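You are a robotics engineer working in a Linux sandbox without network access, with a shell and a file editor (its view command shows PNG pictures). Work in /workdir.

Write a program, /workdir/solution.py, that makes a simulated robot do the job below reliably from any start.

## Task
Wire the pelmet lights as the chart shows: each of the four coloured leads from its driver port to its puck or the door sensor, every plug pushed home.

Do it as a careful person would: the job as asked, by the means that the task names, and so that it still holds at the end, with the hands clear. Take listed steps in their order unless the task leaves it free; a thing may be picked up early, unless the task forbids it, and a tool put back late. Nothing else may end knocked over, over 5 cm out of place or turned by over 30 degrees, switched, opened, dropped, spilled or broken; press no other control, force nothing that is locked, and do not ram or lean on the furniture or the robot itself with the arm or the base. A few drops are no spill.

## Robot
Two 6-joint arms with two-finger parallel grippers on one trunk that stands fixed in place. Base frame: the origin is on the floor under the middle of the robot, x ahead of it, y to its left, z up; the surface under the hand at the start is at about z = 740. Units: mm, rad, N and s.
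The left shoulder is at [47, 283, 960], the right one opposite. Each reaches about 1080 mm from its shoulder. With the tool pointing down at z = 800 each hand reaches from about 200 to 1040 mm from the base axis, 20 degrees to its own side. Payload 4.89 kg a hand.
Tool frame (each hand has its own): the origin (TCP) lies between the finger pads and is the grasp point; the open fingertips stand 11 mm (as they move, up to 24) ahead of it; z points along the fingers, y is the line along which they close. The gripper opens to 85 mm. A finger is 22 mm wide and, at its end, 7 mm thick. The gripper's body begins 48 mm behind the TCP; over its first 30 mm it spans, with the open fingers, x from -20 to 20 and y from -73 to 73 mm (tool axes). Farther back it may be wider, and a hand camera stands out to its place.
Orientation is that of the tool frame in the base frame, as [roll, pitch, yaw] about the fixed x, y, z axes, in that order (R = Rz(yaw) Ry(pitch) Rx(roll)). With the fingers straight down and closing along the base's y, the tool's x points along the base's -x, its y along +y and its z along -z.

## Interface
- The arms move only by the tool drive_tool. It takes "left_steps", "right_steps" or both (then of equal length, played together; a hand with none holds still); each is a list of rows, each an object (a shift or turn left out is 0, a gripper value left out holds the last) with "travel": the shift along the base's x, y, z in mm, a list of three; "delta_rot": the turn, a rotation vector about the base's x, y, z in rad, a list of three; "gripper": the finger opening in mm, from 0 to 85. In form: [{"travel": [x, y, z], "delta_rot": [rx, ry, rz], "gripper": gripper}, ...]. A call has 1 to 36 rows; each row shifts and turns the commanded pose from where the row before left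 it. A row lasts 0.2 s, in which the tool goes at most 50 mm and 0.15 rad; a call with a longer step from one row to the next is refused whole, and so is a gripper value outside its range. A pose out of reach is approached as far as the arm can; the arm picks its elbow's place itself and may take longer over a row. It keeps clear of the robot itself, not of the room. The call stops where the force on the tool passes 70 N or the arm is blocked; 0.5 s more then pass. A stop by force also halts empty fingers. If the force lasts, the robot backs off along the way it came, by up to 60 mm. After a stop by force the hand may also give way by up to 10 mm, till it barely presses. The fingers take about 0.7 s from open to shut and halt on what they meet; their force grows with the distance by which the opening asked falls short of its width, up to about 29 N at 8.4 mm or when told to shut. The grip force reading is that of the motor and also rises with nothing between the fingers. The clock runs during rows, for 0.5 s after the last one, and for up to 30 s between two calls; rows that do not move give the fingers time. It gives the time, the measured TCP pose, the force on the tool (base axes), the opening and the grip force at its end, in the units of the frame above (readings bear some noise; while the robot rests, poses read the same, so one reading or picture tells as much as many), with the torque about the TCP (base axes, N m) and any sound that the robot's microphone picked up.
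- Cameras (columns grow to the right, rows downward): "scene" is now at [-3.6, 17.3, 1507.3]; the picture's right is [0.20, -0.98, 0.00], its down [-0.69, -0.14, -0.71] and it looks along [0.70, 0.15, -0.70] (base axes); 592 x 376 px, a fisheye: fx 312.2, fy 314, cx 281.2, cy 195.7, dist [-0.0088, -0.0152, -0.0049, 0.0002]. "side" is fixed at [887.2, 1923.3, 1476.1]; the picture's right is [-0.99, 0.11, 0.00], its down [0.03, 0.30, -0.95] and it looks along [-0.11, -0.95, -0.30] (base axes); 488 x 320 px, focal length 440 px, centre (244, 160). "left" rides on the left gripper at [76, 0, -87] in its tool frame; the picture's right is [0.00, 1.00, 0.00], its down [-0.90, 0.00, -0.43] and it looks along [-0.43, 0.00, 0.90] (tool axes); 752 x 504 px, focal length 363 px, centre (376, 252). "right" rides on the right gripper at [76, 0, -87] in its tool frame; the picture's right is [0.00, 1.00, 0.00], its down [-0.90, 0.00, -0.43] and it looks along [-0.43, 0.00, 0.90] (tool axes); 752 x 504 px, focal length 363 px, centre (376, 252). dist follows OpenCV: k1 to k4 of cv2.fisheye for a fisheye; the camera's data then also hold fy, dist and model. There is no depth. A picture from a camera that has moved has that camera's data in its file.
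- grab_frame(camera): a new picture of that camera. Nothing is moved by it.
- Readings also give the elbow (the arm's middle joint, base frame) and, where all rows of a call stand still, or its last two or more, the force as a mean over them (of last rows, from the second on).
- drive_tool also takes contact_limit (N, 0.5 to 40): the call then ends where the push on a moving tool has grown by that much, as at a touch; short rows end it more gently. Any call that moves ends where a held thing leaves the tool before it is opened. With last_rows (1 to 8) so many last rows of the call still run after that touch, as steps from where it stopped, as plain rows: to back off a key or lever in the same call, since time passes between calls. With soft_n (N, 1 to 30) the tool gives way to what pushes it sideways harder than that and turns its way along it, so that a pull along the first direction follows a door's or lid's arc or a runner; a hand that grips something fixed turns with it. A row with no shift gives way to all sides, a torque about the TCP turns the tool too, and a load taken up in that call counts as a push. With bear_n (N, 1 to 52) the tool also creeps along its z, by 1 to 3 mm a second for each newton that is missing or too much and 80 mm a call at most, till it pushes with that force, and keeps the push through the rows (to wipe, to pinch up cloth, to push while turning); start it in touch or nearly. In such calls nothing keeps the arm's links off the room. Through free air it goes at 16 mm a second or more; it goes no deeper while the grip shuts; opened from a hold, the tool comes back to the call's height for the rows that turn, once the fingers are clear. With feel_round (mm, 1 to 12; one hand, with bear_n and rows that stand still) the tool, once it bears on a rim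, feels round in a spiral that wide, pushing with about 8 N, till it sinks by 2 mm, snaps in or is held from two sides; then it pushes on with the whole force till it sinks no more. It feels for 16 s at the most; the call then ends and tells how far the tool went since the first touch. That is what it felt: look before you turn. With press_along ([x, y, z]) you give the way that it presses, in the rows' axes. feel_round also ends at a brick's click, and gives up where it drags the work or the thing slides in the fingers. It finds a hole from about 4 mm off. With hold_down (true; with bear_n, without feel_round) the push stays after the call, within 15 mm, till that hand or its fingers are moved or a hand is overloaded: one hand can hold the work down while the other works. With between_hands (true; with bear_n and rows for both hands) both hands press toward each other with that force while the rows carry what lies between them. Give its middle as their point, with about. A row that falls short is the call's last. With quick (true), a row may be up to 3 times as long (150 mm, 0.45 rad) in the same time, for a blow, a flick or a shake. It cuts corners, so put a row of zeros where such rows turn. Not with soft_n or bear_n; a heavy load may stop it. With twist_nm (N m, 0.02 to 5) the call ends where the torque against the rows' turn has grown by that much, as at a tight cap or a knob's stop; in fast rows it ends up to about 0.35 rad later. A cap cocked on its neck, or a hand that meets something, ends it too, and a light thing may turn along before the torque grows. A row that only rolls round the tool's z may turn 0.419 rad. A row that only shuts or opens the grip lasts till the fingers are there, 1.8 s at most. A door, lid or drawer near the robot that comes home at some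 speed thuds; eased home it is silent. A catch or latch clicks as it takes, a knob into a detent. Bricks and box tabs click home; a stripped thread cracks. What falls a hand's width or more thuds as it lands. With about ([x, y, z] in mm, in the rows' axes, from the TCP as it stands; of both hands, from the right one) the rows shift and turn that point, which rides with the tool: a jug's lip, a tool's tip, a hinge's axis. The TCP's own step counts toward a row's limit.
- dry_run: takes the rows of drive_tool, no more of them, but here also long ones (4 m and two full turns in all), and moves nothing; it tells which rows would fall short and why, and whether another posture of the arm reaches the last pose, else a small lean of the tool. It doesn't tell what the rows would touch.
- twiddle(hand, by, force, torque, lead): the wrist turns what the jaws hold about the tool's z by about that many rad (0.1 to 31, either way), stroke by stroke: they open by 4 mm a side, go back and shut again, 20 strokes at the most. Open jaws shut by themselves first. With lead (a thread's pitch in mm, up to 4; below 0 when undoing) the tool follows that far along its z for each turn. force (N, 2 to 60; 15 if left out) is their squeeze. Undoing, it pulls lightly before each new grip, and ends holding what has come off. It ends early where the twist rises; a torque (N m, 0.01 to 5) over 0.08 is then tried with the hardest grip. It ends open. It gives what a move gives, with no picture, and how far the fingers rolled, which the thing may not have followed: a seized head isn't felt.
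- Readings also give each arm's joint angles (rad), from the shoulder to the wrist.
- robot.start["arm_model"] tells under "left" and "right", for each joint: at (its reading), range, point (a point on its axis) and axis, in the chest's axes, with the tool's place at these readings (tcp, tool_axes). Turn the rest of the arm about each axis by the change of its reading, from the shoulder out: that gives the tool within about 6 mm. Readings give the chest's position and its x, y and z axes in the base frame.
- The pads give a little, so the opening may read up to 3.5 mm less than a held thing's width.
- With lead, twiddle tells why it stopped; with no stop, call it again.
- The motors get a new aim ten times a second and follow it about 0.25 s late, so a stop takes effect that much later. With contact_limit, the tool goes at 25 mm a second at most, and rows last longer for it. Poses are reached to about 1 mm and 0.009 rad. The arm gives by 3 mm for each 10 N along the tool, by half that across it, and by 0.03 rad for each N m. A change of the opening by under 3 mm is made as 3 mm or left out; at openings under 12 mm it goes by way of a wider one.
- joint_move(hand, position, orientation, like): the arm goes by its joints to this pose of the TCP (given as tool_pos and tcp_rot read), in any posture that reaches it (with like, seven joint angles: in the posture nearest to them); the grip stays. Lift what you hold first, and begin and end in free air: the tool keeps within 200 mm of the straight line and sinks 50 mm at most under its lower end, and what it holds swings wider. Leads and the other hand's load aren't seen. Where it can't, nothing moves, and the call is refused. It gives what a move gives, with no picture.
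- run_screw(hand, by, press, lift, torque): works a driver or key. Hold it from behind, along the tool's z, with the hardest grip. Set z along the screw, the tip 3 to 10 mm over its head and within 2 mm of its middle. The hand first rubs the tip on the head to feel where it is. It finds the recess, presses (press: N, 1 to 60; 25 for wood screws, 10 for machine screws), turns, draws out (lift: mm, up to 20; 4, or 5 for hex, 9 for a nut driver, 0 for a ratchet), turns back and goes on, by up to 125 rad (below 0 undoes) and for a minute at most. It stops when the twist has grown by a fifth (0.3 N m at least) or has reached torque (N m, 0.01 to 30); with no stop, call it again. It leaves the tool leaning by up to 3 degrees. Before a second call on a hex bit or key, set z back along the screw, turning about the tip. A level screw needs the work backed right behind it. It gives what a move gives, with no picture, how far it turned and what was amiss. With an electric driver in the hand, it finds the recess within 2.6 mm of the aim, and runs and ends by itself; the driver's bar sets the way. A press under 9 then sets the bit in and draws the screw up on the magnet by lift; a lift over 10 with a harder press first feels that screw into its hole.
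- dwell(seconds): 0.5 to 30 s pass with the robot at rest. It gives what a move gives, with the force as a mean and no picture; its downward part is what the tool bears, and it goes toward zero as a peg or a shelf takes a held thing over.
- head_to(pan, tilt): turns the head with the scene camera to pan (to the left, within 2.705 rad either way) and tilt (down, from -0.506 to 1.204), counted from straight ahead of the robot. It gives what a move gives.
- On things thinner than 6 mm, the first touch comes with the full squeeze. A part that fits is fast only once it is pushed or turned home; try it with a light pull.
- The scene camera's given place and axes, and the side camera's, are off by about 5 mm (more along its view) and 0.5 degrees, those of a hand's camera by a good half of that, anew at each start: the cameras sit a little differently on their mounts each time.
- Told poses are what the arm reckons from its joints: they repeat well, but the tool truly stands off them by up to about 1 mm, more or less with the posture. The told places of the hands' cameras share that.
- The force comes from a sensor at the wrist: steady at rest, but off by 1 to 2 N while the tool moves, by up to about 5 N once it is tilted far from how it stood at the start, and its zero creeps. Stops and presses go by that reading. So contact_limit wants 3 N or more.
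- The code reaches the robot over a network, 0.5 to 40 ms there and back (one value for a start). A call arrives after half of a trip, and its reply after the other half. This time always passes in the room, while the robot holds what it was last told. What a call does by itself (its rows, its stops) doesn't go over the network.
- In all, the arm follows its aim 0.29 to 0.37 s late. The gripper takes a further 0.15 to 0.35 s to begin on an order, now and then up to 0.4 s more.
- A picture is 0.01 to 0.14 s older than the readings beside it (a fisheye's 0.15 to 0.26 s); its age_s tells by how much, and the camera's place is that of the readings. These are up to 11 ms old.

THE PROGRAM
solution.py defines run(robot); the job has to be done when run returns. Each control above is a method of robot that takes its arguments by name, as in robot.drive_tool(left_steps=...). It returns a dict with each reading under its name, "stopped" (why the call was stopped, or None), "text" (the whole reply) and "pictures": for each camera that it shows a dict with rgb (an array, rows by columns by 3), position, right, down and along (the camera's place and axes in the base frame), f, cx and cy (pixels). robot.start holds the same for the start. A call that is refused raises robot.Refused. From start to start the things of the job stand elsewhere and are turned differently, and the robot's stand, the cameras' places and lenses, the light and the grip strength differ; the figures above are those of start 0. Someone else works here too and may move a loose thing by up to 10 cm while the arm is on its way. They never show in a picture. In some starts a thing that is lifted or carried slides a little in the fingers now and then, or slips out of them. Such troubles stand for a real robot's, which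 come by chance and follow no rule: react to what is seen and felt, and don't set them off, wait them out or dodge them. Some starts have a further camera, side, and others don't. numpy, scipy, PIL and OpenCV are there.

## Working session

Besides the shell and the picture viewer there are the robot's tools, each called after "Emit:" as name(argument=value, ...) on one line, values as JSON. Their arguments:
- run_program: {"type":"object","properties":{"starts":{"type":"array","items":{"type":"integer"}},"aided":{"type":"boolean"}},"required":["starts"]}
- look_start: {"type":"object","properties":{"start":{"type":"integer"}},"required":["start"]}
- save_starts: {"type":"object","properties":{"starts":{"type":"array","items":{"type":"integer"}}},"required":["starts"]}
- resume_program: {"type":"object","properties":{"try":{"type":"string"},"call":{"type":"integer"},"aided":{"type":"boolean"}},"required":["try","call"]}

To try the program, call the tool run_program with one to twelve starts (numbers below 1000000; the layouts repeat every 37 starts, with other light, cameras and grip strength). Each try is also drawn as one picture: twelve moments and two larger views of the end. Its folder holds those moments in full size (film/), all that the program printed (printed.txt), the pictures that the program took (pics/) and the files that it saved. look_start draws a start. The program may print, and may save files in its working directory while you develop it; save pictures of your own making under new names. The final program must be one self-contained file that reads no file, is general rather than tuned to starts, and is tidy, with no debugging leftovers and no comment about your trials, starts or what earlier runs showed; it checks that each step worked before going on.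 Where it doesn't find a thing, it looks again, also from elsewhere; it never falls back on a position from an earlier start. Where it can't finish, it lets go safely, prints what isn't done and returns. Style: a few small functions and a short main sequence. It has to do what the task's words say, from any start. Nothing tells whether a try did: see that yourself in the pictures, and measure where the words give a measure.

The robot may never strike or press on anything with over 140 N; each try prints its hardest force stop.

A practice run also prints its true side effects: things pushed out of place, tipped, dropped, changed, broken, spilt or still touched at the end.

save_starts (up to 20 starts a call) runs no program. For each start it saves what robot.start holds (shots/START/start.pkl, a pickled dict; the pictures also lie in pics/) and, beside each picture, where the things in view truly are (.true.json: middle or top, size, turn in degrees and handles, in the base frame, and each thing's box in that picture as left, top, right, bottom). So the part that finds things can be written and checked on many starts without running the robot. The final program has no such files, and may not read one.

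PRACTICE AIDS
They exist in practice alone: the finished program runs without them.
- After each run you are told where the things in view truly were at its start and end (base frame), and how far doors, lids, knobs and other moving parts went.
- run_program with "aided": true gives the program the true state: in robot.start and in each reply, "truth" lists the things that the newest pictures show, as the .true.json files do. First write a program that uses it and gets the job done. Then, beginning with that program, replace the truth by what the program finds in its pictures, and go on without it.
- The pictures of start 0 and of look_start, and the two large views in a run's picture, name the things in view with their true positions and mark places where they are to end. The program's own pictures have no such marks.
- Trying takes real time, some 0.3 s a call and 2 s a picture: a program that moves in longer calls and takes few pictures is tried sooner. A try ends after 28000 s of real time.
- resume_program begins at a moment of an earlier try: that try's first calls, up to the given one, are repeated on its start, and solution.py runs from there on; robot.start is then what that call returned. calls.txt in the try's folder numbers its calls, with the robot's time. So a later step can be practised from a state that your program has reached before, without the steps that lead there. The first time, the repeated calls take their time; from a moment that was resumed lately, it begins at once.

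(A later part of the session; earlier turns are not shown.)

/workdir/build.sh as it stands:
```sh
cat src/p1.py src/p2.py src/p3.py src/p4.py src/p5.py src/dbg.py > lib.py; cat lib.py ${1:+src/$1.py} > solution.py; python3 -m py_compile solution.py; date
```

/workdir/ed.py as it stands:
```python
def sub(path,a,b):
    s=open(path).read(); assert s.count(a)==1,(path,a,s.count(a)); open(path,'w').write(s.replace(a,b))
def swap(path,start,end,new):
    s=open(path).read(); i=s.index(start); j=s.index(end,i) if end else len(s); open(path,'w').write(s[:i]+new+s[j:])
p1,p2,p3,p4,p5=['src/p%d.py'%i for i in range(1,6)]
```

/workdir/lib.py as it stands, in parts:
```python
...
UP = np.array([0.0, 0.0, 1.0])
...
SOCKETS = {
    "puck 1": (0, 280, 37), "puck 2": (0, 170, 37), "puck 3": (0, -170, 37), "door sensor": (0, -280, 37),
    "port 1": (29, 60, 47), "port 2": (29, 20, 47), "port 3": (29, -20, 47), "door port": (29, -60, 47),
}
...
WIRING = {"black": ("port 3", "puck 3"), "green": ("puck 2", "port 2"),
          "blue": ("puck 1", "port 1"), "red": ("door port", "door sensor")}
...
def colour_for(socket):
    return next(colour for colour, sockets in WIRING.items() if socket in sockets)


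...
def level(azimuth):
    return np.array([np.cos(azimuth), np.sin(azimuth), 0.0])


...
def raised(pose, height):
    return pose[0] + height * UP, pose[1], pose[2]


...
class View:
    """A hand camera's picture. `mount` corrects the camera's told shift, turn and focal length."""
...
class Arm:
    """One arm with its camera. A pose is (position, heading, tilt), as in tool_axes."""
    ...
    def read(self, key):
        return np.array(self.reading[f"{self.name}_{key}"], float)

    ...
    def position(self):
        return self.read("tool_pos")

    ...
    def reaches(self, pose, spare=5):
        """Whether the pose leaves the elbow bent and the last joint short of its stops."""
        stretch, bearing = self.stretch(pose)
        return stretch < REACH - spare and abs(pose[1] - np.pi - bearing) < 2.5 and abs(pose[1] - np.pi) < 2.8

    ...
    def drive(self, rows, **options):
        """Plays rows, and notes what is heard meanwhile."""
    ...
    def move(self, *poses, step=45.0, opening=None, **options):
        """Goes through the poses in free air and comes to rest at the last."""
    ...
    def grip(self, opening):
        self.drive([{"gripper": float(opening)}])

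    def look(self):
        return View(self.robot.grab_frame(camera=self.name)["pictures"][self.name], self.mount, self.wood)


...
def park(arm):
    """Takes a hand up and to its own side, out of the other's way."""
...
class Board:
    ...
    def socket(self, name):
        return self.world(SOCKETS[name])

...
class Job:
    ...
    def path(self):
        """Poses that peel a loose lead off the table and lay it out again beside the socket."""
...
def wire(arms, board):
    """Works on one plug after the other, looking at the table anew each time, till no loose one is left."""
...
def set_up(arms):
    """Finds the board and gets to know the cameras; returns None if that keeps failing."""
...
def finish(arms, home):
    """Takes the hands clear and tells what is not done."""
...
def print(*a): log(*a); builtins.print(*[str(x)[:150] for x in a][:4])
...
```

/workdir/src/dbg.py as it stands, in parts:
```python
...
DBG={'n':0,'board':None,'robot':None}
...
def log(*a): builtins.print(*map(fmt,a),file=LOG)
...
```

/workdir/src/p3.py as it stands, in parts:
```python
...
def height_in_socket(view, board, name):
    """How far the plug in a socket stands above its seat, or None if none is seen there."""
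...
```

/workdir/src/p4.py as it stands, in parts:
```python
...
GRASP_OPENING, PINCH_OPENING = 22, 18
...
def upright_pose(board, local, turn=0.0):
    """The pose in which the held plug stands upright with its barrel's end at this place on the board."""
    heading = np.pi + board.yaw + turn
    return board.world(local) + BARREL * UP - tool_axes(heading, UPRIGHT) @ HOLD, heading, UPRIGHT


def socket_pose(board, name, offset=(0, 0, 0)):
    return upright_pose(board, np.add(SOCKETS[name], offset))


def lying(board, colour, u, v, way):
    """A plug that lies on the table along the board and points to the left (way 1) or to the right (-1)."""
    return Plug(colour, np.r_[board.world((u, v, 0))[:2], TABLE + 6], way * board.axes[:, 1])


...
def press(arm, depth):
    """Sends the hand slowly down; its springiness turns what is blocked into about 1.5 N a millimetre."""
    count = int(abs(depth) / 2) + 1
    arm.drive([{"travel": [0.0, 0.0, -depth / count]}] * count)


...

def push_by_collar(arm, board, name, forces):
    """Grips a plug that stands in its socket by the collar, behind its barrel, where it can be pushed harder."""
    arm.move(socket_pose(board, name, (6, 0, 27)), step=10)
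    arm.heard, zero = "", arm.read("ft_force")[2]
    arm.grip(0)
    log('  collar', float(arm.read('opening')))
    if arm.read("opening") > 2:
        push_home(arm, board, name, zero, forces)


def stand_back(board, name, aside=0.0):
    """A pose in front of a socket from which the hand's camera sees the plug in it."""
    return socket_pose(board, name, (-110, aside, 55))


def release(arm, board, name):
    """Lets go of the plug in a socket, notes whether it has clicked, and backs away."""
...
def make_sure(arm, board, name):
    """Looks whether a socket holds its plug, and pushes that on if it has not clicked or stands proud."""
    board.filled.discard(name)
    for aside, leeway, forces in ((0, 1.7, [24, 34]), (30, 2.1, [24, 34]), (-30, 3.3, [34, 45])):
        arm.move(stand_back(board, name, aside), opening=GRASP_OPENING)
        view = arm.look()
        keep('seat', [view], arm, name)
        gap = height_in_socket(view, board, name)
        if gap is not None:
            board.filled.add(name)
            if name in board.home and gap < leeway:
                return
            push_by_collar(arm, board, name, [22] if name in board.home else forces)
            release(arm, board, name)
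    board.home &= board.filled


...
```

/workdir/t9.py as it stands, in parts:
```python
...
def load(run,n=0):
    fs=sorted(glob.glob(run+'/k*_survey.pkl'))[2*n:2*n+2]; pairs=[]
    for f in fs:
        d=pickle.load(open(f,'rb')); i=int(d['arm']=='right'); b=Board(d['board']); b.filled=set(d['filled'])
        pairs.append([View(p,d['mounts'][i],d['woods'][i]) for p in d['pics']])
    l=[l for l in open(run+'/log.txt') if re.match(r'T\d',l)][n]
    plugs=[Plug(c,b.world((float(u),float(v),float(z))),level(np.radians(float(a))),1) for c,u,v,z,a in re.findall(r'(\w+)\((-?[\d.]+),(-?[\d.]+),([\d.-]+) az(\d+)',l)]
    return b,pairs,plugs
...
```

View /workdir/runs/040_start395/film.png

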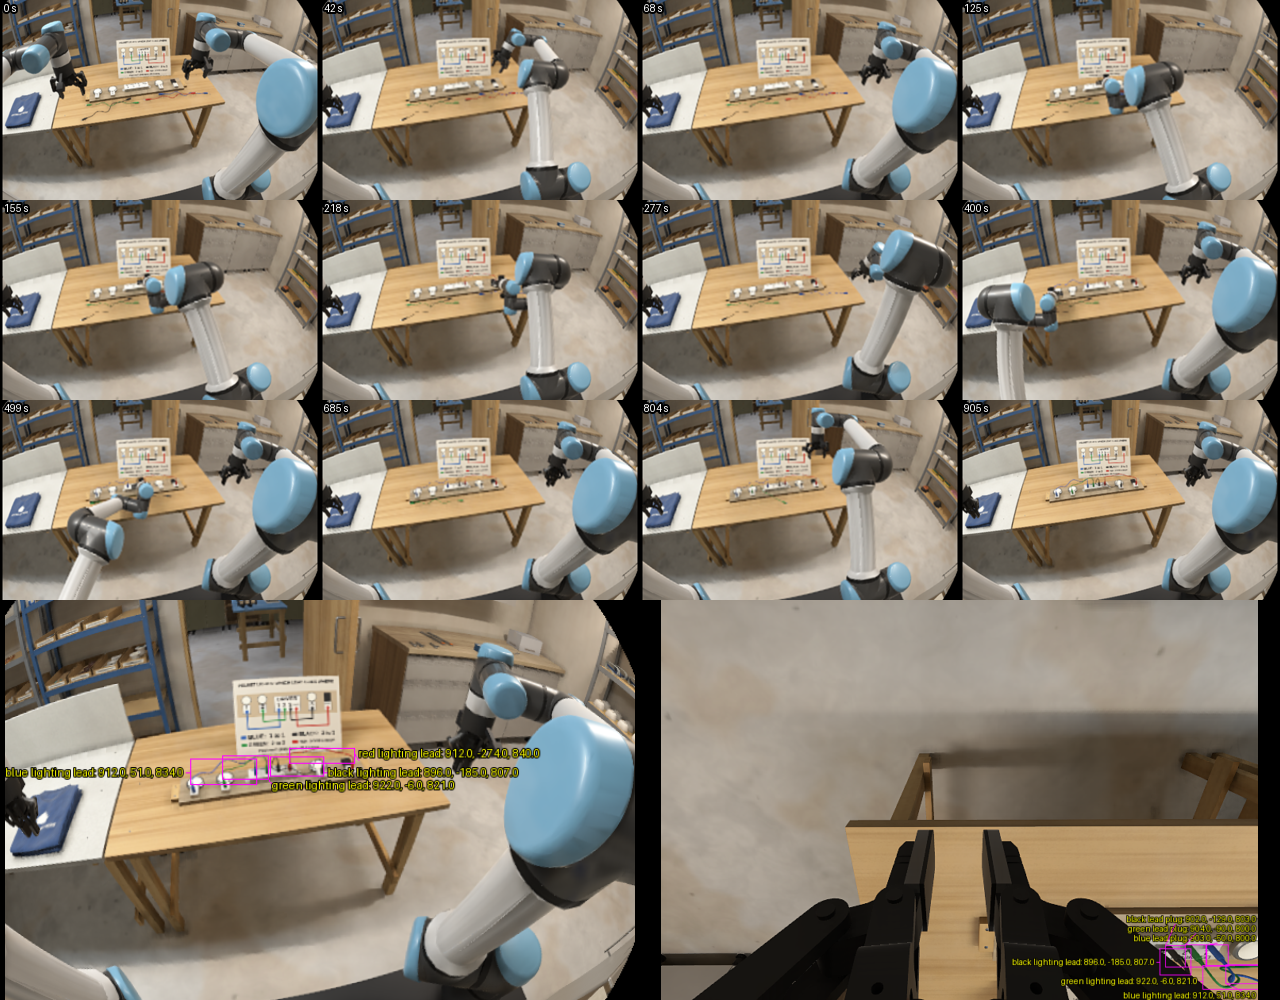

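```bash
cd /workdir; python3 - <<'EOF'
import cv2,json,glob,numpy as np
d='runs/040_start395/pics/'
P=np.array([903.5,-129.5,795.])
tiles=[]
for f in sorted(glob.glob(d+'*_right.json')+glob.glob(d+'*_left.json')):
    j=json.load(open(f)); pos=np.array(j['position']); A=np.array([j['right'],j['down'],j['along']])
    l=A@(P-pos)
    if pos[2]<830 and l[2]>50 and np.linalg.norm(l)<330:
        u,v=j['cx']+j['f']*l[0]/l[2],j['cy']+j['f']*l[1]/l[2]
        if 50<u<700 and 50<v<450:
            im=cv2.imread(f[:-4]+'png'); c=im[int(v)-50:int(v)+70,int(u)-50:int(u)+50][::-1,::-1]
            c=cv2.resize(c,None,fx=3,fy=3,interpolation=cv2.INTER_CUBIC); cv2.putText(c,f.split('/')[-1][:-5],(5,20),0,0.6,(0,255,255),2); tiles.append(c)
print(len(tiles))
while len(tiles)%5: tiles.append(np.zeros_like(tiles[0]))
cv2.imwrite('viz/p3_395.png',np.vstack([np.hstack(tiles[i:i+5]) for i in range(0,len(tiles),5)]))
EOF
```

```text
0Traceback (most recent call last):
  File "<stdin>", line 15, in <module>
    return _nx.concatenate(arrs, 0, dtype=dtype, casting=casting)
           ~~~~~~~~~~~~~~~^^^^^^^^^^^^^^^^^^^^^^^^^^^^^^^^^^^^^^^
ValueError: need at least one array to concatenate
```

View /workdir/viz/p3_395.png

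```text
The path /workdir/viz/p3_395.png does not exist. Please provide a valid path.
```

```bash
cd /workdir; cat runs/040_start395/pics/579_right.json; ls runs/040_start395/pics | grep -c png; ls runs/040_start395/pics | grep png | tr '\n' ' '
```

```text
{"position": [660.2, -130.5, 845.2], "right": [-0.0074, 1.0, 0.0018], "down": [0.0803, -0.0012, 0.9968], "along": [0.9968, 0.0075, -0.0803], "f": 363.0, "cx": 376.0, "cy": 252.0, "age_s": 0.07}107
000_left.png 000_right.png 000_scene.png 000_side.png 001_left.png 002_right.png 004_left.png 006_right.png 012_left.png 014_left.png 017_left.png 019_left.png 021_left.png 024_left.png 028_right.png 031_right.png 033_right.png 035_right.png 038_right.png 040_right.png 044_left.png 048_right.png 052_left.png 054_left.png 059_right.png 061_right.png 065_right.png 067_right.png 069_right.png 103_right.png 113_right.png 116_left.png 119_left.png 122_right.png 125_right.png 129_right.png 131_right.png 133_right.png 165_right.png 168_left.png 170_left.png 174_right.png 176_right.png 180_right.png 182_right.png 184_right.png 210_right.png 225_right.png 229_left.png 231_left.png 234_right.png 236_right.png 240_left.png 242_left.png 244_left.png 266_left.png 270_left.png 272_left.png 275_right.png 277_right.png 280_left.png 283_left.png 285_left.png 317_left.png 340_left.png 362_left.png 378_left.png 380_left.png 383_right.png 385_right.png 388_right.png 391_right.png 393_right.png 422_right.png 430_right.png 433_left.png 435_left.png 439_right.png 441_right.png 444_left.png 446_left.png 448_left.png 461_left.png 463_left.png 466_right.png 468_right.png 471_left.png 473_left.png 475_left.png 499_left.png 502_left.png 504_left.png 508_right.png 510_right.png 513_right.png 515_right.png 517_right.png 550_right.png 558_right.png 562_left.png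 564_left.png 566_left.png 568_left.png 573_right.png 575_right.png 577_right.png 579_right.png 
```

```bash
cd /workdir; cat > crop.py <<'EOF'
import cv2,json,glob,sys,numpy as np
d='runs/%s/pics/'%sys.argv[1]
P=np.array(list(map(float,sys.argv[2:5])))
tiles=[]
for f in sorted(glob.glob(d+'*_right.json')+glob.glob(d+'*_left.json')):
    j=json.load(open(f)); pos=np.array(j['position']); A=np.array([j['right'],j['down'],j['along']])
    l=A@(P-pos)
    if pos[2]<880 and l[2]>50 and np.linalg.norm(l)<300:
        u,v=j['cx']+j['f']*l[0]/l[2],j['cy']+j['f']*l[1]/l[2]
        if 50<u<700 and 50<v<430:
            im=cv2.imread(f[:-4]+'png'); c=im[int(v)-40:int(v)+70,int(u)-40:int(u)+40][::-1,::-1]
            c=cv2.resize(c,None,fx=3.5,fy=3.5,interpolation=cv2.INTER_CUBIC); cv2.putText(c,f.split('/')[-1][:-5],(5,20),0,0.6,(0,255,255),2); tiles.append(c)
print(len(tiles))
while len(tiles)%5: tiles.append(np.zeros_like(tiles[0]))
cv2.imwrite('viz/crop.png',np.vstack([np.hstack(tiles[i:i+5]) for i in range(0,len(tiles),5)]))
EOF
python3 crop.py 040_start395 903.5 -129.5 795
```

```text
14
```

View /workdir/viz/crop.png

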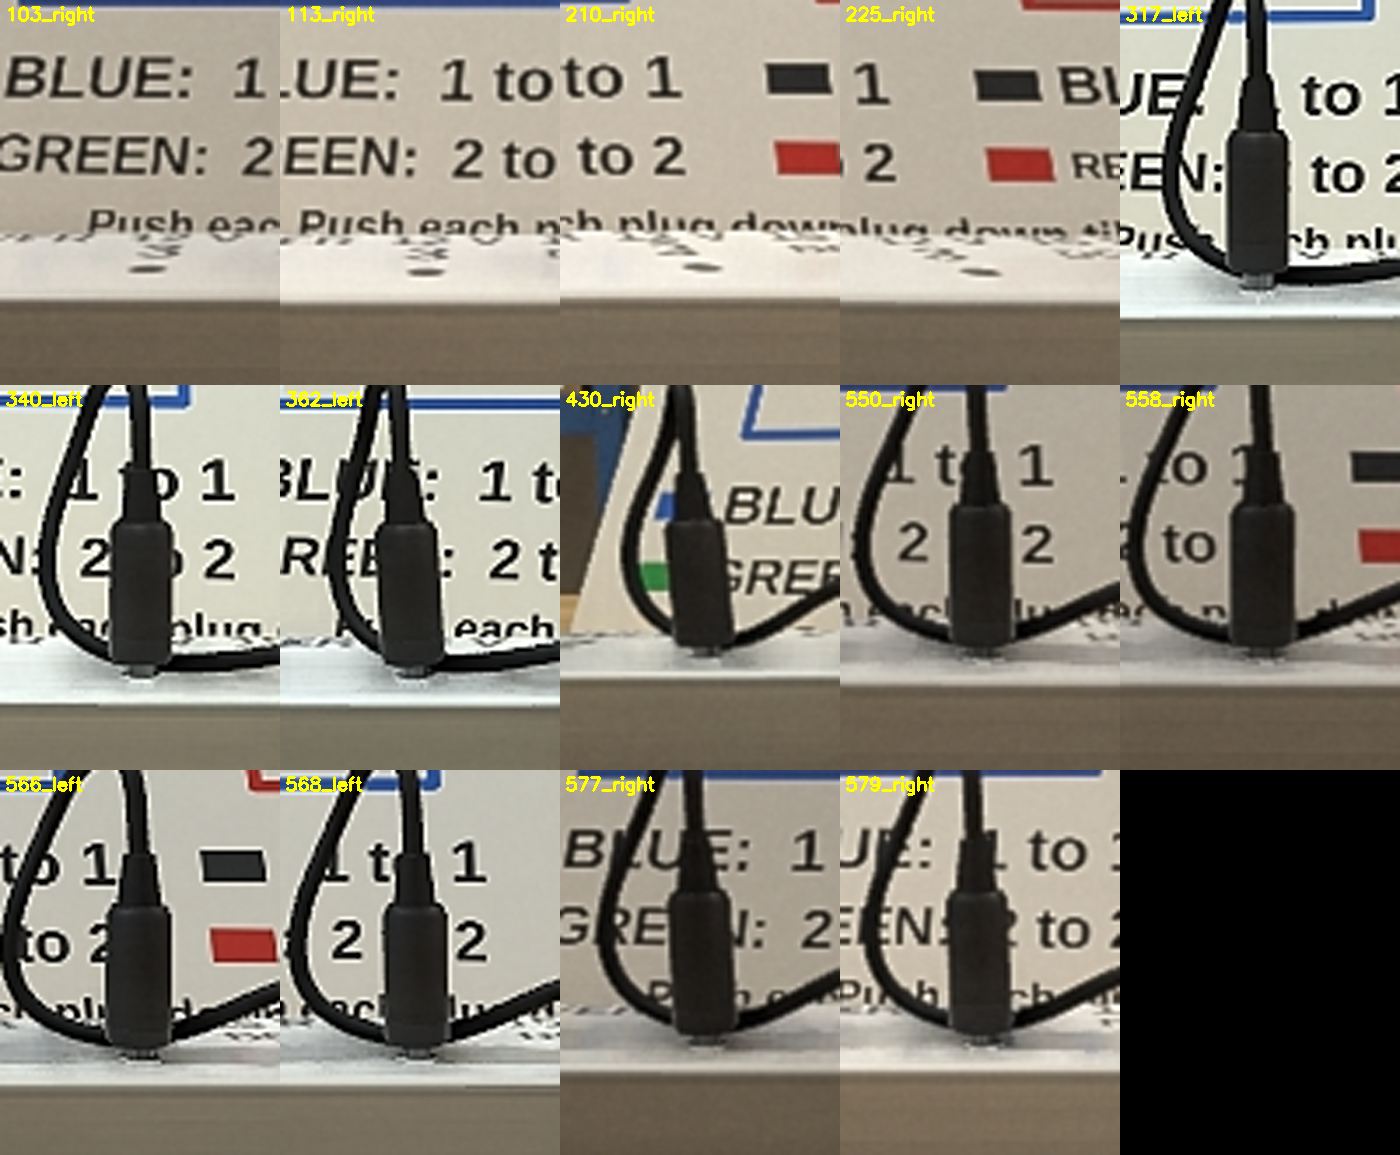

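```bash
cd /workdir; cat > mapcalls.py <<'EOF'
import sys,glob,os
d='runs/'+sys.argv[1]
g=[l.split()[:2] for l in open(d+'/calls.txt') if 'grab_frame' in l]
p=sorted(os.path.basename(f)[:-4] for f in glob.glob(d+'/pics/*.png') if not os.path.basename(f).startswith('000'))
print(len(g),len(p)); print(' '.join('%s=%s'%(b,a[0]) for a,b in zip(g,p)))
EOF
python3 mapcalls.py 040_start395; python3 - <<'EOF'
import cv2,numpy as np
d='/workdir/runs/040_start395/pics/'
ims=[cv2.imread(d+n+'.png')[::-1,::-1] for n in ('280_left','285_left','317_left','579_right')]
cv2.imwrite('/workdir/viz/m.png',np.vstack([np.hstack(ims[:2]),np.hstack(ims[2:])]))
EOF
```

```text
103 103
001_left=1 002_right=2 004_left=4 006_right=6 012_left=10 014_left=12 017_left=14 019_left=16 021_left=18 024_left=20 028_right=23 031_right=25 033_right=27 035_right=29 038_right=31 040_right=33 044_left=36 048_right=39 052_left=42 054_left=44 059_right=47 061_right=49 065_right=52 067_right=54 069_right=56 103_right=84 113_right=92 116_left=95 119_left=97 122_right=100 125_right=102 129_right=105 131_right=107 133_right=109 165_right=137 168_left=140 170_left=142 174_right=145 176_right=147 180_right=150 182_right=152 184_right=154 210_right=178 225_right=192 229_left=195 231_left=197 234_right=200 236_right=202 240_left=205 242_left=207 244_left=209 266_left=230 270_left=233 272_left=235 275_right=238 277_right=240 280_left=243 283_left=245 285_left=247 317_left=277 340_left=299 362_left=320 378_left=335 380_left=337 383_right=340 385_right=342 388_right=345 391_right=347 393_right=349 422_right=377 430_right=385 433_left=388 435_left=390 439_right=393 441_right=395 444_left=398 446_left=400 448_left=402 461_left=414 463_left=416 466_right=419 468_right=421 471_left=424 473_left=426 475_left=428 499_left=451 502_left=454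 504_left=456 508_right=459 510_right=461 513_right=464 515_right=466 517_right=468 550_right=500 558_right=508 562_left=512 564_left=514 566_left=516 568_left=518 573_right=522 575_right=524 577_right=526 579_right=528
```

View /workdir/viz/m.png

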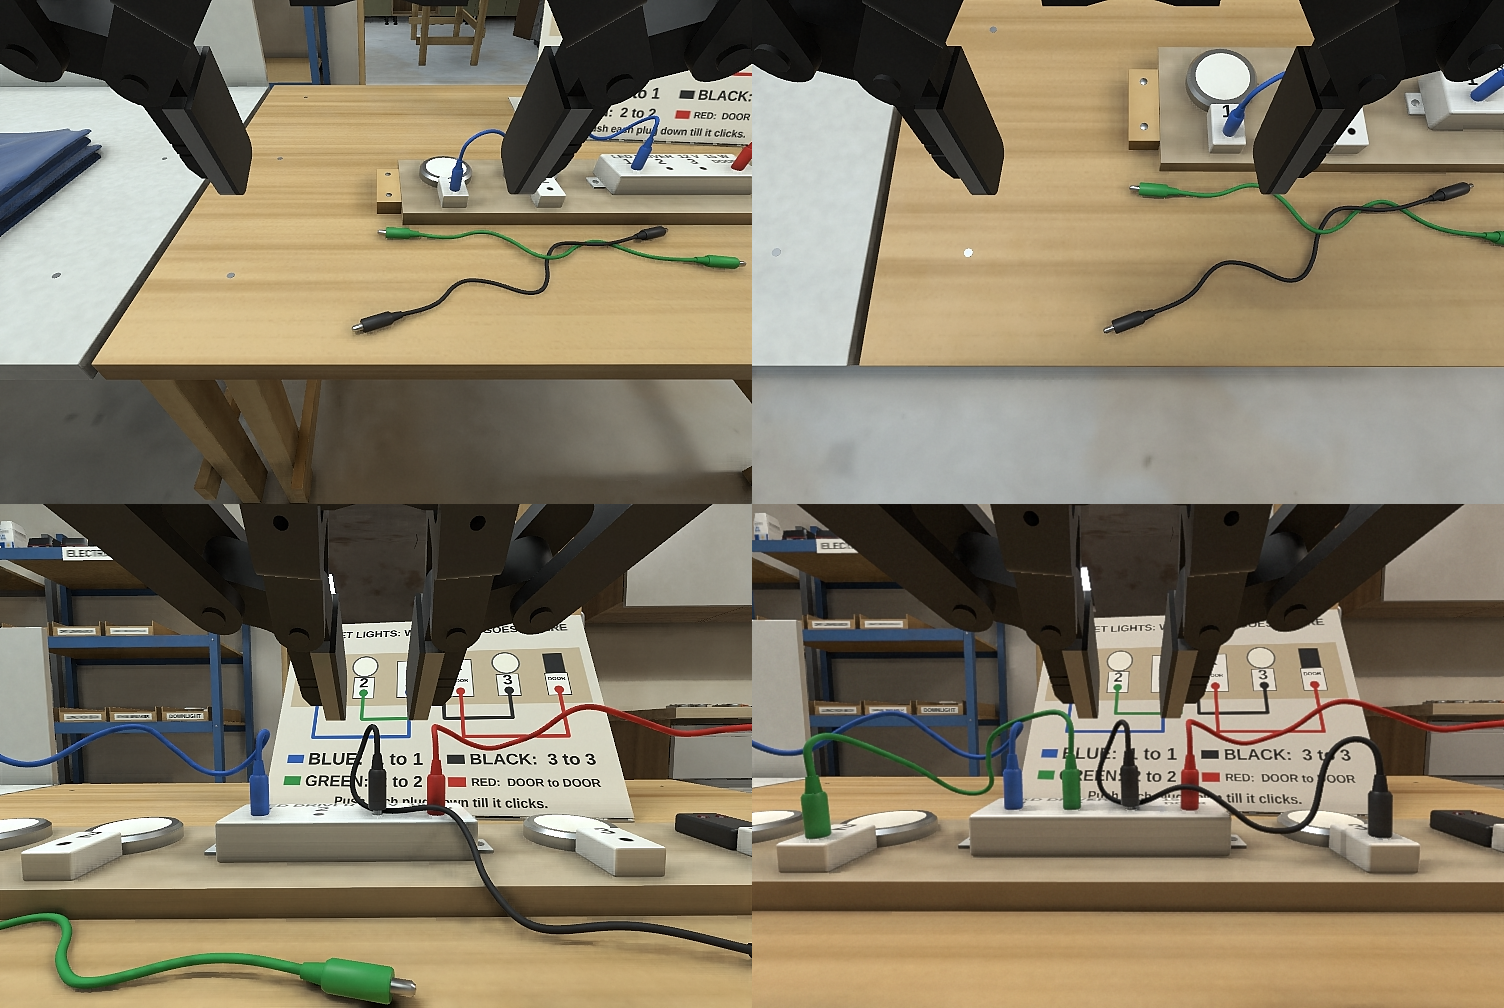

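```bash
cd /workdir; python3 - <<'EOF'
import glob,collections,re
c=collections.Counter(); odd=[]
for f in sorted(glob.glob('runs/03[0168]_start*/log.txt')):
    stage='barrel';n=0;done=True;force=None;job=''
    for l in open(f):
        w=l.split()
        if not w: continue
        if w[0]=='JOB': stage='barrel';n=0;done=False;job=l.strip()
        if w[0]=='collar': n+=1;stage='collar%d'%n
        if w[0]=='bear' and w[1]!='0': force=w[1]
        if not done and w[0] in('bear','rock','peck','sunk') and ('snap' in l or (w[0]=='sunk' and 'True' in l)):
            k=(stage,force,w[0]); c[k]+=1; done=True
            if n>1 or force in('34','45'): odd.append((f,job,k))
for k in sorted(c,key=str): print(k,c[k])
for o in odd: print(o)
EOF
cat >> src/dbg.py <<'EOF'
def saved(run):
    import glob, json
    for f in sorted(glob.glob('/workdir/runs/%s/pics/*.png'%run)):
        if not os.path.basename(f).startswith('000'):
            j=json.load(open(f[:-3]+'json')); j={k:np.array(v) if isinstance(v,list) else v for k,v in j.items()}
            j['rgb']=cv2.imread(f)[...,::-1].copy(); yield j
def resume_plain(robot,run,filled=()):
    s0=pickle.load(open('/workdir/shots/0/start.pkl','rb'))
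    for key in('arm_model','chest position'): robot.start.setdefault(key,s0[key])
    arms=[Arm(robot,'left'),Arm(robot,'right')]; pics=saved(run); g=globals()
    old=g['look_at'],g['park'],g['let_go'],Arm.look
    fake=lambda arm,*a,**k: View(next(pics),arm.mount,arm.wood)
    g['look_at'],g['park'],g['let_go'],Arm.look=fake,lambda a:None,lambda a:None,fake
    board=set_up(arms)
    g['look_at'],g['park'],g['let_go'],Arm.look=old
    board.filled=set(filled); board.home=set(filled)
    return arms,board
def tr(arm,colour):
    r=arm.robot.grab_frame(camera=arm.name); DBG['n']+=1
    cv2.imwrite('s%03d_tr.jpg'%DBG['n'],r['pictures'][arm.name]['rgb'][::-1,::-1,::-1])
    log('TRUE',[(t['centre'],t.get('tilt')) for t in r.get('truth') or [] if colour in t['name'] and 'plug' in t['name']])
EOF
cat > src/exp9.py <<'EOF'

def run(robot):
    arms, board = resume_plain(robot, '040_start395', ['puck 1','port 1','door port','door sensor'])
    log(board.origin, board.yaw)
    arm = arms[0]; name = 'port 3'
    for forces in ([24, 34], [24, 34], [34, 45]):
        arm.move(stand_back(board, name, 0), opening=GRASP_OPENING)
        height_in_socket(arm.look(), board, name); tr(arm,'black')
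        push_by_collar(arm, board, name, forces)
        release(arm, board, name)
    arm.move(stand_back(board, name, 0), opening=GRASP_OPENING)
    height_in_socket(arm.look(), board, name); tr(arm,'black')
    arm.move(socket_pose(board, name, (0, 0, 3)), step=10); arm.grip(0); zero=arm.read('ft_force')[2]; arm.heard=''
    for _ in range(8):
        press(arm,-2); log('pull', float(arm.position[2]), arm.read('ft_force')[2]-zero, float(arm.read('opening')), arm.heard)
    tr(arm,'black')
EOF
sh build.sh exp9
```

```text
('barrel', '18', 'bear') 175
('barrel', '18', 'rock') 51
('collar1', '24', 'bear') 98
('collar1', '24', 'rock') 15
('collar1', '34', 'rock') 4
('runs/031_start210/log.txt', 'JOB black port 3 first', ('collar1', '34', 'rock'))
('runs/031_start214/log.txt', 'JOB red door sensor first', ('collar1', '34', 'rock'))
('runs/036_start232/log.txt', 'JOB red door port second', ('collar1', '34', 'rock'))
('runs/036_start291/log.txt', 'JOB blue puck 1 first', ('collar1', '34', 'rock'))
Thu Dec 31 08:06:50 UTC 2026
```

Emit:
resume_program(try="040_start395", call=277, aided=true)

```text
start 395: the program ran to its end; ended at 605 s after 74 calls; force stops 0; side effects: loom black flex b is still touched; picture: runs/041_start395/film.png
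truly, at the start (base frame, mm): blue lighting lead middle [812.0, -433.0, 743.0]; blue lead plug middle [833.0, -269.0, 746.0], turned -6.0 degrees; blue lead plug middle [780.0, -596.0, 746.0], turned 171.0 degrees; green lighting lead middle [812.0, 73.0, 744.0]; green lead plug middle [783.0, -91.0, 746.0], turned -9.0 degrees; green lead plug middle [830.0, 236.0, 746.0], turned 175.0 degrees; black lighting lead middle [772.0, 108.0, 744.0]; black lead plug middle [829.0, -47.0, 747.0], turned -139.0 degrees; black lead plug middle [708.0, 259.0, 746.0], turned 20.0 degrees; red lighting lead middle [802.0, -336.0, 744.0]; red lead plug middle [799.0, -166.0, 746.0], turned 0.0 degrees; red lead plug middle [797.0, -505.0, 747.0], turned -157.0 degrees
truly, at the end (base frame, mm): blue lighting lead middle [908.0, 51.0, 831.0]; blue lead plug middle [904.0, -50.0, 800.0], turned -179.0 degrees; green lighting lead middle [822.0, 43.0, 745.0]; green lead plug middle [795.0, -122.0, 746.0], turned -14.0 degrees; black lighting lead middle [872.0, -180.0, 787.0]; black lead plug middle [904.0, -130.0, 819.0], turned 10.0 degrees; red lighting lead middle [912.0, -274.0, 840.0]; red lead plug middle [903.0, -170.0, 798.0], turned 2.0 degrees; red lead plug middle [873.0, -390.0, 789.0], turned -40.0 degrees; lighting chart middle [1164.0, -210.0, 873.0], turned -96.0 degrees
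```

```bash
cd /workdir; cp old/solution_run040.py solution.py; cat runs/041_start395/log.txt; ls runs/041_start395 | grep jpg; python3 - <<'EOF'
import cv2,glob,numpy as np
f=sorted(glob.glob('/workdir/runs/041_start395/s*_tr.jpg'))
ims=[cv2.imread(x) for x in f[-2:]]
cv2.imwrite('/workdir/viz/m.png',np.hstack(ims))
EOF
```

```text
sightings [28 29]
residual 0.40
[ 874.8 -109.8  740.6] 0.01
seat port 3 1.75 0.91
TRUE [([802.0, -314.0, 746.0], 90) ([903.0, -130.0, 804.0], 0)]
collar 7.00
bear 24 838.60 19.60 
bear 24 837.60 22.20 
rock -0.06 835.80 20.60 
rock -0.06 834.10 21.90 
rock 0.18 837.50 20.80 
rock 0.06 838.40 19.90 
rock -0.12 836.50 21.40 
bear 34 836.10 32.60 
rock -0.06 834.50 32.30 
rock -0.06 833.10 33.50 
rock 0.18 836.90 30.90 
rock 0.06 837.30 29.60 
rock -0.12 832.60 28.30 
bear 0 833.40 2.20 
bear 0 833.80 0.80 
seat port 3 1.25 0.92
TRUE [([802.0, -314.0, 746.0], 90) ([903.0, -130.0, 803.0], 1)]
collar 7.00
bear 24 837.70 20.90 
bear 24 837.20 22.20 
rock -0.06 835.40 21.50 
rock -0.06 833.90 22.00 
rock 0.18 837.20 20.70 
rock 0.06 838.20 20.30 
rock -0.12 836.20 20.30 
bear 34 835.90 31.50 
bear 34 835.80 34.70 
rock -0.06 834.40 35.40 
rock -0.06 833.10 35.50 
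rock 0.18 836.10 33.80 
rock 0.06 836.70 33.00 
rock -0.12 832.00 31.10 
bear 0 832.40 3.20 
bear 0 832.50 0.20 
seat port 3 1.25 0.93
TRUE [([802.0, -314.0, 746.0], 90) ([903.0, -130.0, 803.0], 1)]
collar 7.00
bear 34 836.30 26.90 
bear 34 835.80 32.00 
bear 34 835.60 33.80 
rock -0.06 834.30 34.00 
rock -0.06 832.70 34.90 
rock 0.18 836.60 30.80 snap
bear 0 838.20 7.50 snap
bear 0 838.90 1.60 snap
seat port 3 1.25 0.88
TRUE [([802.0, -314.0, 746.0], 90) ([904.0, -130.0, 804.0], 2)]
pull 816.40 -4.70 12.50 
pull 819.80 1.50 12.50 pop
pull 819.70 -2.10 12.50 pop
pull 823.10 0.10 12.50 pop
pull 826.00 -0.10 12.50 pop
pull 828.00 -0.50 12.50 pop
pull 830.10 -0.30 12.50 pop
pull 832.00 -0.30 12.50 pop
TRUE [([802.0, -314.0, 746.0], 90) ([904.0, -130.0, 819.0], 3)]
s001_tr.jpg
s002_tr.jpg
s003_tr.jpg
s004_tr.jpg
s005_tr.jpg
```

View /workdir/viz/m.png

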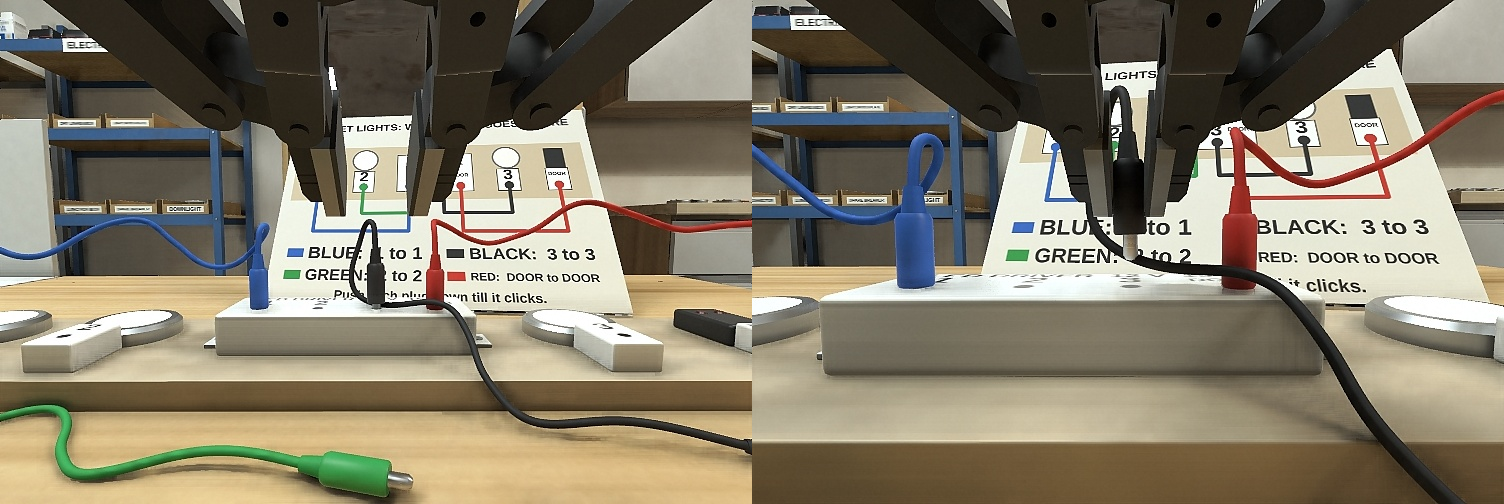

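```bash
cd /workdir; cat > src/exp9.py <<'EOF'

def swing(arm, board, name, angle):
    count = int(abs(angle) / 0.08) + 1
    arm.drive([{"delta_rot": (UP * angle / count).tolist()}] * count, about=(board.socket(name) - arm.position).tolist())

def run(robot):
    arms, board = resume_plain(robot, '040_start395', ['puck 1','port 1','door port','door sensor'])
    arm = arms[0]; name = 'port 3'
    push_by_collar(arm, board, name, [24, 34]); release(arm, board, name)
    for k in range(3):
        arm.move(socket_pose(board, name, (6, 0, 27)), step=10); tr(arm,'black')
        swing(arm, board, name, 0.5); log(arm.read('ft_force')); arm.grip(0); log(float(arm.read('opening')))
        swing(arm, board, name, -1.0); log(arm.read('ft_force')); tr(arm,'black')
        arm.grip(GRASP_OPENING); swing(arm, board, name, 0.5); tr(arm,'black')
    push_by_collar(arm, board, name, [24, 34]); release(arm, board, name)
    arm.move(stand_back(board, name, 0), opening=GRASP_OPENING)
    height_in_socket(arm.look(), board, name); tr(arm,'black')
EOF
sh build.sh exp9
```

```text
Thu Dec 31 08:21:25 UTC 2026
```

Emit:
resume_program(try="040_start395", call=277, aided=true)

```text
start 395: the program ran to its end; ended at 579 s after 55 calls; force stops 0; side effects: none; picture: runs/042_start395/film.png
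truly, at the start (base frame, mm): blue lighting lead middle [812.0, -433.0, 743.0]; blue lead plug middle [833.0, -269.0, 746.0], turned -6.0 degrees; blue lead plug middle [780.0, -596.0, 746.0], turned 171.0 degrees; green lighting lead middle [812.0, 73.0, 744.0]; green lead plug middle [783.0, -91.0, 746.0], turned -9.0 degrees; green lead plug middle [830.0, 236.0, 746.0], turned 175.0 degrees; black lighting lead middle [772.0, 108.0, 744.0]; black lead plug middle [829.0, -47.0, 747.0], turned -139.0 degrees; black lead plug middle [708.0, 259.0, 746.0], turned 20.0 degrees; red lighting lead middle [802.0, -336.0, 744.0]; red lead plug middle [799.0, -166.0, 746.0], turned 0.0 degrees; red lead plug middle [797.0, -505.0, 747.0], turned -157.0 degrees
truly, at the end (base frame, mm): blue lighting lead middle [908.0, 51.0, 831.0]; blue lead plug middle [904.0, -50.0, 800.0], turned -179.0 degrees; green lighting lead middle [822.0, 43.0, 745.0]; green lead plug middle [795.0, -122.0, 746.0], turned -14.0 degrees; black lighting lead middle [872.0, -183.0, 781.0]; black lead plug middle [801.0, -314.0, 746.0], turned -23.0 degrees; black lead plug middle [904.0, -130.0, 800.0], turned -28.0 degrees; red lighting lead middle [912.0, -274.0, 840.0]; red lead plug middle [903.0, -170.0, 798.0], turned 3.0 degrees; red lead plug middle [873.0, -390.0, 789.0], turned -40.0 degrees; lighting chart middle [1164.0, -210.0, 873.0], turned -96.0 degrees
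```

```bash
cd /workdir; cp old/solution_run040.py solution.py; cat > trm.py <<'EOF'
import cv2,glob,sys,numpy as np
f=sorted(glob.glob('/workdir/runs/%s/s*_tr.jpg'%sys.argv[1]))
ims=[cv2.imread(x)[40:400,196:556] for x in f]
while len(ims)%4: ims.append(np.zeros_like(ims[0]))
cv2.imwrite('/workdir/viz/m.png',np.vstack([np.hstack(ims[i:i+4]) for i in range(0,len(ims),4)]))
EOF
grep -v rock runs/042_start395/log.txt; python3 trm.py 042_start395
```

```text
sightings [28 29]
residual 0.40
collar 7.40
bear 24 837.80 19.80 
bear 24 837.60 23.30 
bear 34 836.00 33.10 
bear 0 836.70 3.80 
bear 0 837.00 1.20 
TRUE [([902.0, -130.0, 803.0], 3)]
[-0.9  0.   0. ]
7.00
[-3.1 -0.8  2.6]
TRUE [([904.0, -129.0, 803.0], 4)]
TRUE [([903.0, -129.0, 803.0], 2)]
TRUE [([903.0, -129.0, 803.0], 2)]
[-1.2 -0.1  0.3]
5.90
[-1.5 -0.9  0.5]
TRUE [([905.0, -129.0, 803.0], 5)]
TRUE [([904.0, -130.0, 804.0], 3)]
TRUE [([904.0, -130.0, 804.0], 3)]
[-1.   0.1 -0.5]
5.90
[-1.5 -1.5  0.3]
TRUE [([905.0, -129.0, 804.0], 6)]
TRUE [([904.0, -130.0, 804.0], 4)]
collar 6.60
bear 24 835.40 17.90 snap
bear 0 835.70 1.90 snap
seat port 3 -1.50 0.76
TRUE [([801.0, -314.0, 746.0], 90) ([904.0, -130.0, 800.0], 2)]
```

View /workdir/viz/m.png

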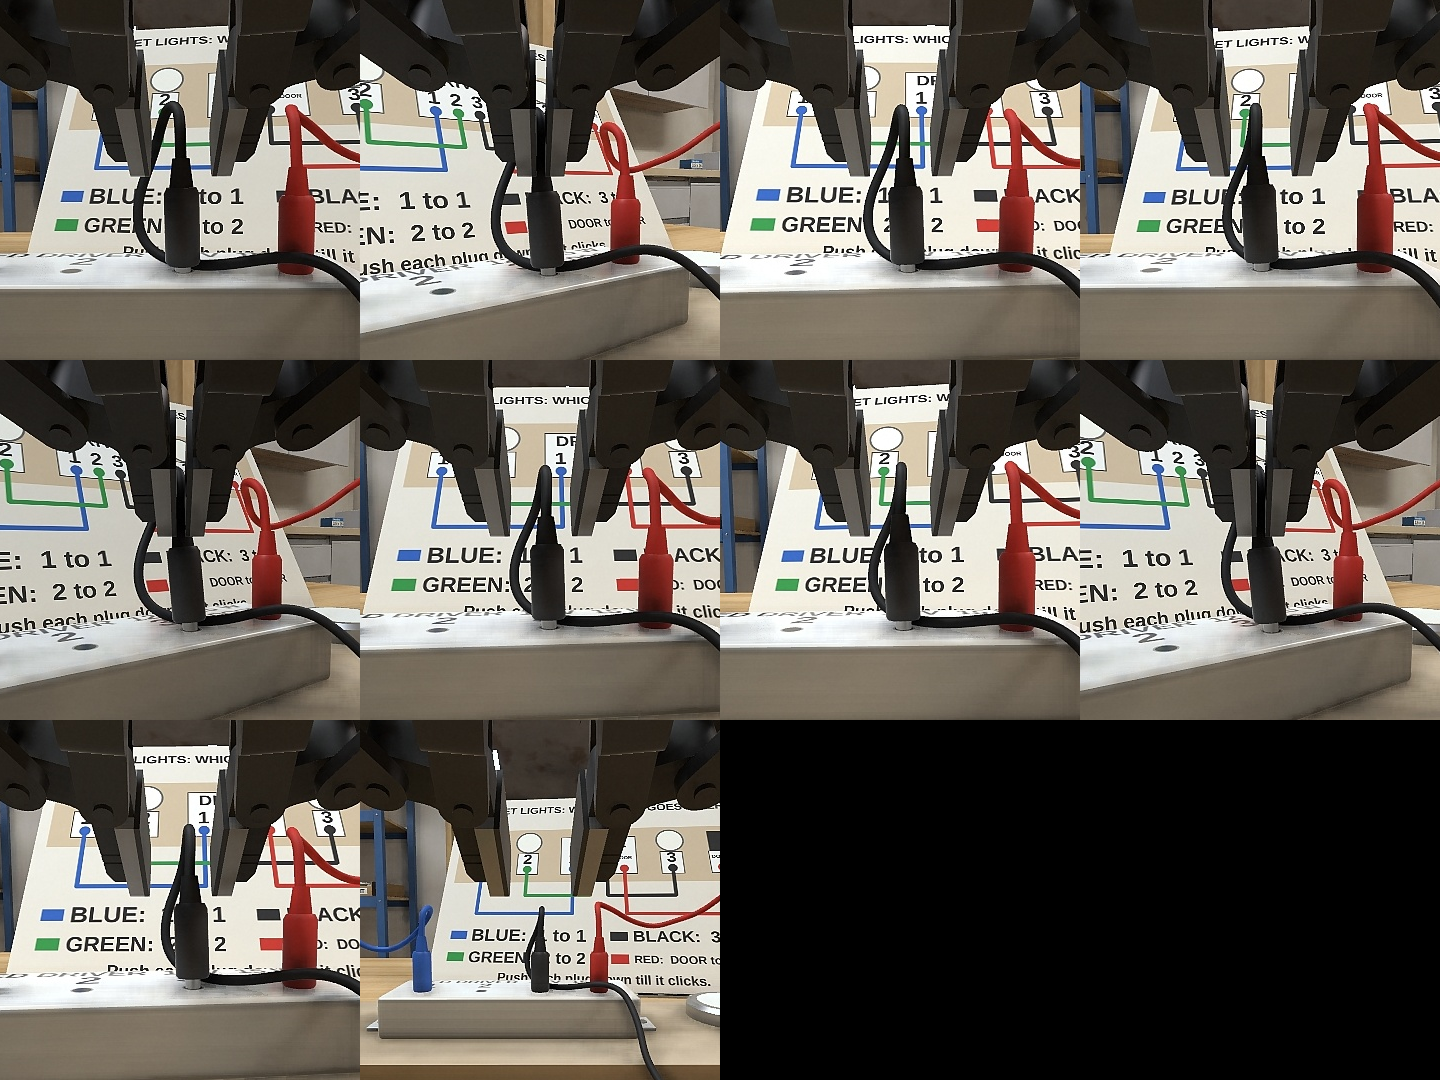

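```bash
cd /workdir; python3 - <<'EOF'
from ed import *
sub(p4,'''def lying(board, colour, u, v, way):''','''def collar_pose(board, name, turn=0.0):
    """The pose in which the fingers close on the collar, behind the barrel, of a plug that stands in a socket."""
    return upright_pose(board, SOCKETS[name] + 6 * level(turn) + 27 * UP, turn)


def lying(board, colour, u, v, way):''')
sub(p4,'''def push_by_collar(arm, board, name, forces):
    """Grips a plug that stands in its socket by the collar, behind its barrel, where it can be pushed harder."""
    arm.move(socket_pose(board, name, (6, 0, 27)), step=10)
''','''def twist(arm, board, name):
    """Turns a plug in its socket, to swing its cord towards the lead's other end and out from under the barrel."""
    way = 1 if name == WIRING[colour_for(name)][0] else -1
    start, middle, end = (collar_pose(board, name, way * turn) for turn in (0.5, 0.0, -0.5))
    if arm.reaches(start) and arm.reaches(end):
        for _ in range(3):
            arm.move(middle, start, step=10)
            arm.grip(0)
            arm.move(middle, end, step=10)
            log('  TWIST', float(arm.read('opening')), arm.read('ft_force'), arm.heard)
            arm.grip(GRASP_OPENING)


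def push_by_collar(arm, board, name, forces):
    """Grips a plug that stands in its socket by the collar, where it can be pushed harder."""
    arm.move(collar_pose(board, name), step=10)
''')
sub(p4,'''            push_by_collar(arm, board, name, [22] if''','''            if aside and name not in board.home:
                twist(arm, board, name)
            push_by_collar(arm, board, name, [22] if''')
EOF
cat > src/exp9.py <<'EOF'

def run(robot):
    arms, board = resume_plain(robot, '040_start395', ['puck 1','port 1','door port','door sensor'])
    make_sure(arms[0], board, 'port 3'); tr(arms[0], 'black')
    wire(arms, board)
    for arm in arms:
        names = [name for name in SOCKETS if SOCKETS[name][1] * arm.side > 0]
        names.sort(key=lambda name: -abs(SOCKETS[name][1]))
        arm.move(raised(stand_back(board, names[0]), 120))
        for name in names:
            log('TEST', name)
            arm.move(stand_back(board, name, 30), opening=GRASP_OPENING); tr(arm, colour_for(name)); arm.heard=''
            twist(arm, board, name); arm.move(collar_pose(board, name), step=10); release(arm, board, name)
            arm.move(stand_back(board, name)); tr(arm, colour_for(name))
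        park(arm)
    finish(arms, board.home)
EOF
sh build.sh exp9
```

```text
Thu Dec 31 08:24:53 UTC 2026
```

Emit:
resume_program(try="040_start395", call=277, aided=true)

```text
start 395: the program ran to its end; ended at 1135 s after 397 calls; force stops 0; side effects: none; picture: runs/043_start395/film.png
truly, at the start (base frame, mm): blue lighting lead middle [812.0, -433.0, 743.0]; blue lead plug middle [833.0, -269.0, 746.0], turned -6.0 degrees; blue lead plug middle [780.0, -596.0, 746.0], turned 171.0 degrees; green lighting lead middle [812.0, 73.0, 744.0]; green lead plug middle [783.0, -91.0, 746.0], turned -9.0 degrees; green lead plug middle [830.0, 236.0, 746.0], turned 175.0 degrees; black lighting lead middle [772.0, 108.0, 744.0]; black lead plug middle [829.0, -47.0, 747.0], turned -139.0 degrees; black lead plug middle [708.0, 259.0, 746.0], turned 20.0 degrees; red lighting lead middle [802.0, -336.0, 744.0]; red lead plug middle [799.0, -166.0, 746.0], turned 0.0 degrees; red lead plug middle [797.0, -505.0, 747.0], turned -157.0 degrees
truly, at the end (base frame, mm): blue lighting lead middle [891.0, 57.0, 830.0]; blue lead plug middle [904.0, -50.0, 800.0], turned -124.0 degrees; green lighting lead middle [910.0, -15.0, 826.0]; green lead plug middle [903.0, -90.0, 800.0], turned 80.0 degrees; green lead plug middle [874.0, 60.0, 790.0], turned 114.0 degrees; black lighting lead middle [930.0, -196.0, 825.0]; black lead plug middle [874.0, -280.0, 790.0], turned -33.0 degrees; black lead plug middle [904.0, -130.0, 800.0], turned -57.0 degrees; red lighting lead middle [880.0, -285.0, 831.0]; red lead plug middle [903.0, -170.0, 798.0], turned -106.0 degrees
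8 of 8 plugs are home.
```

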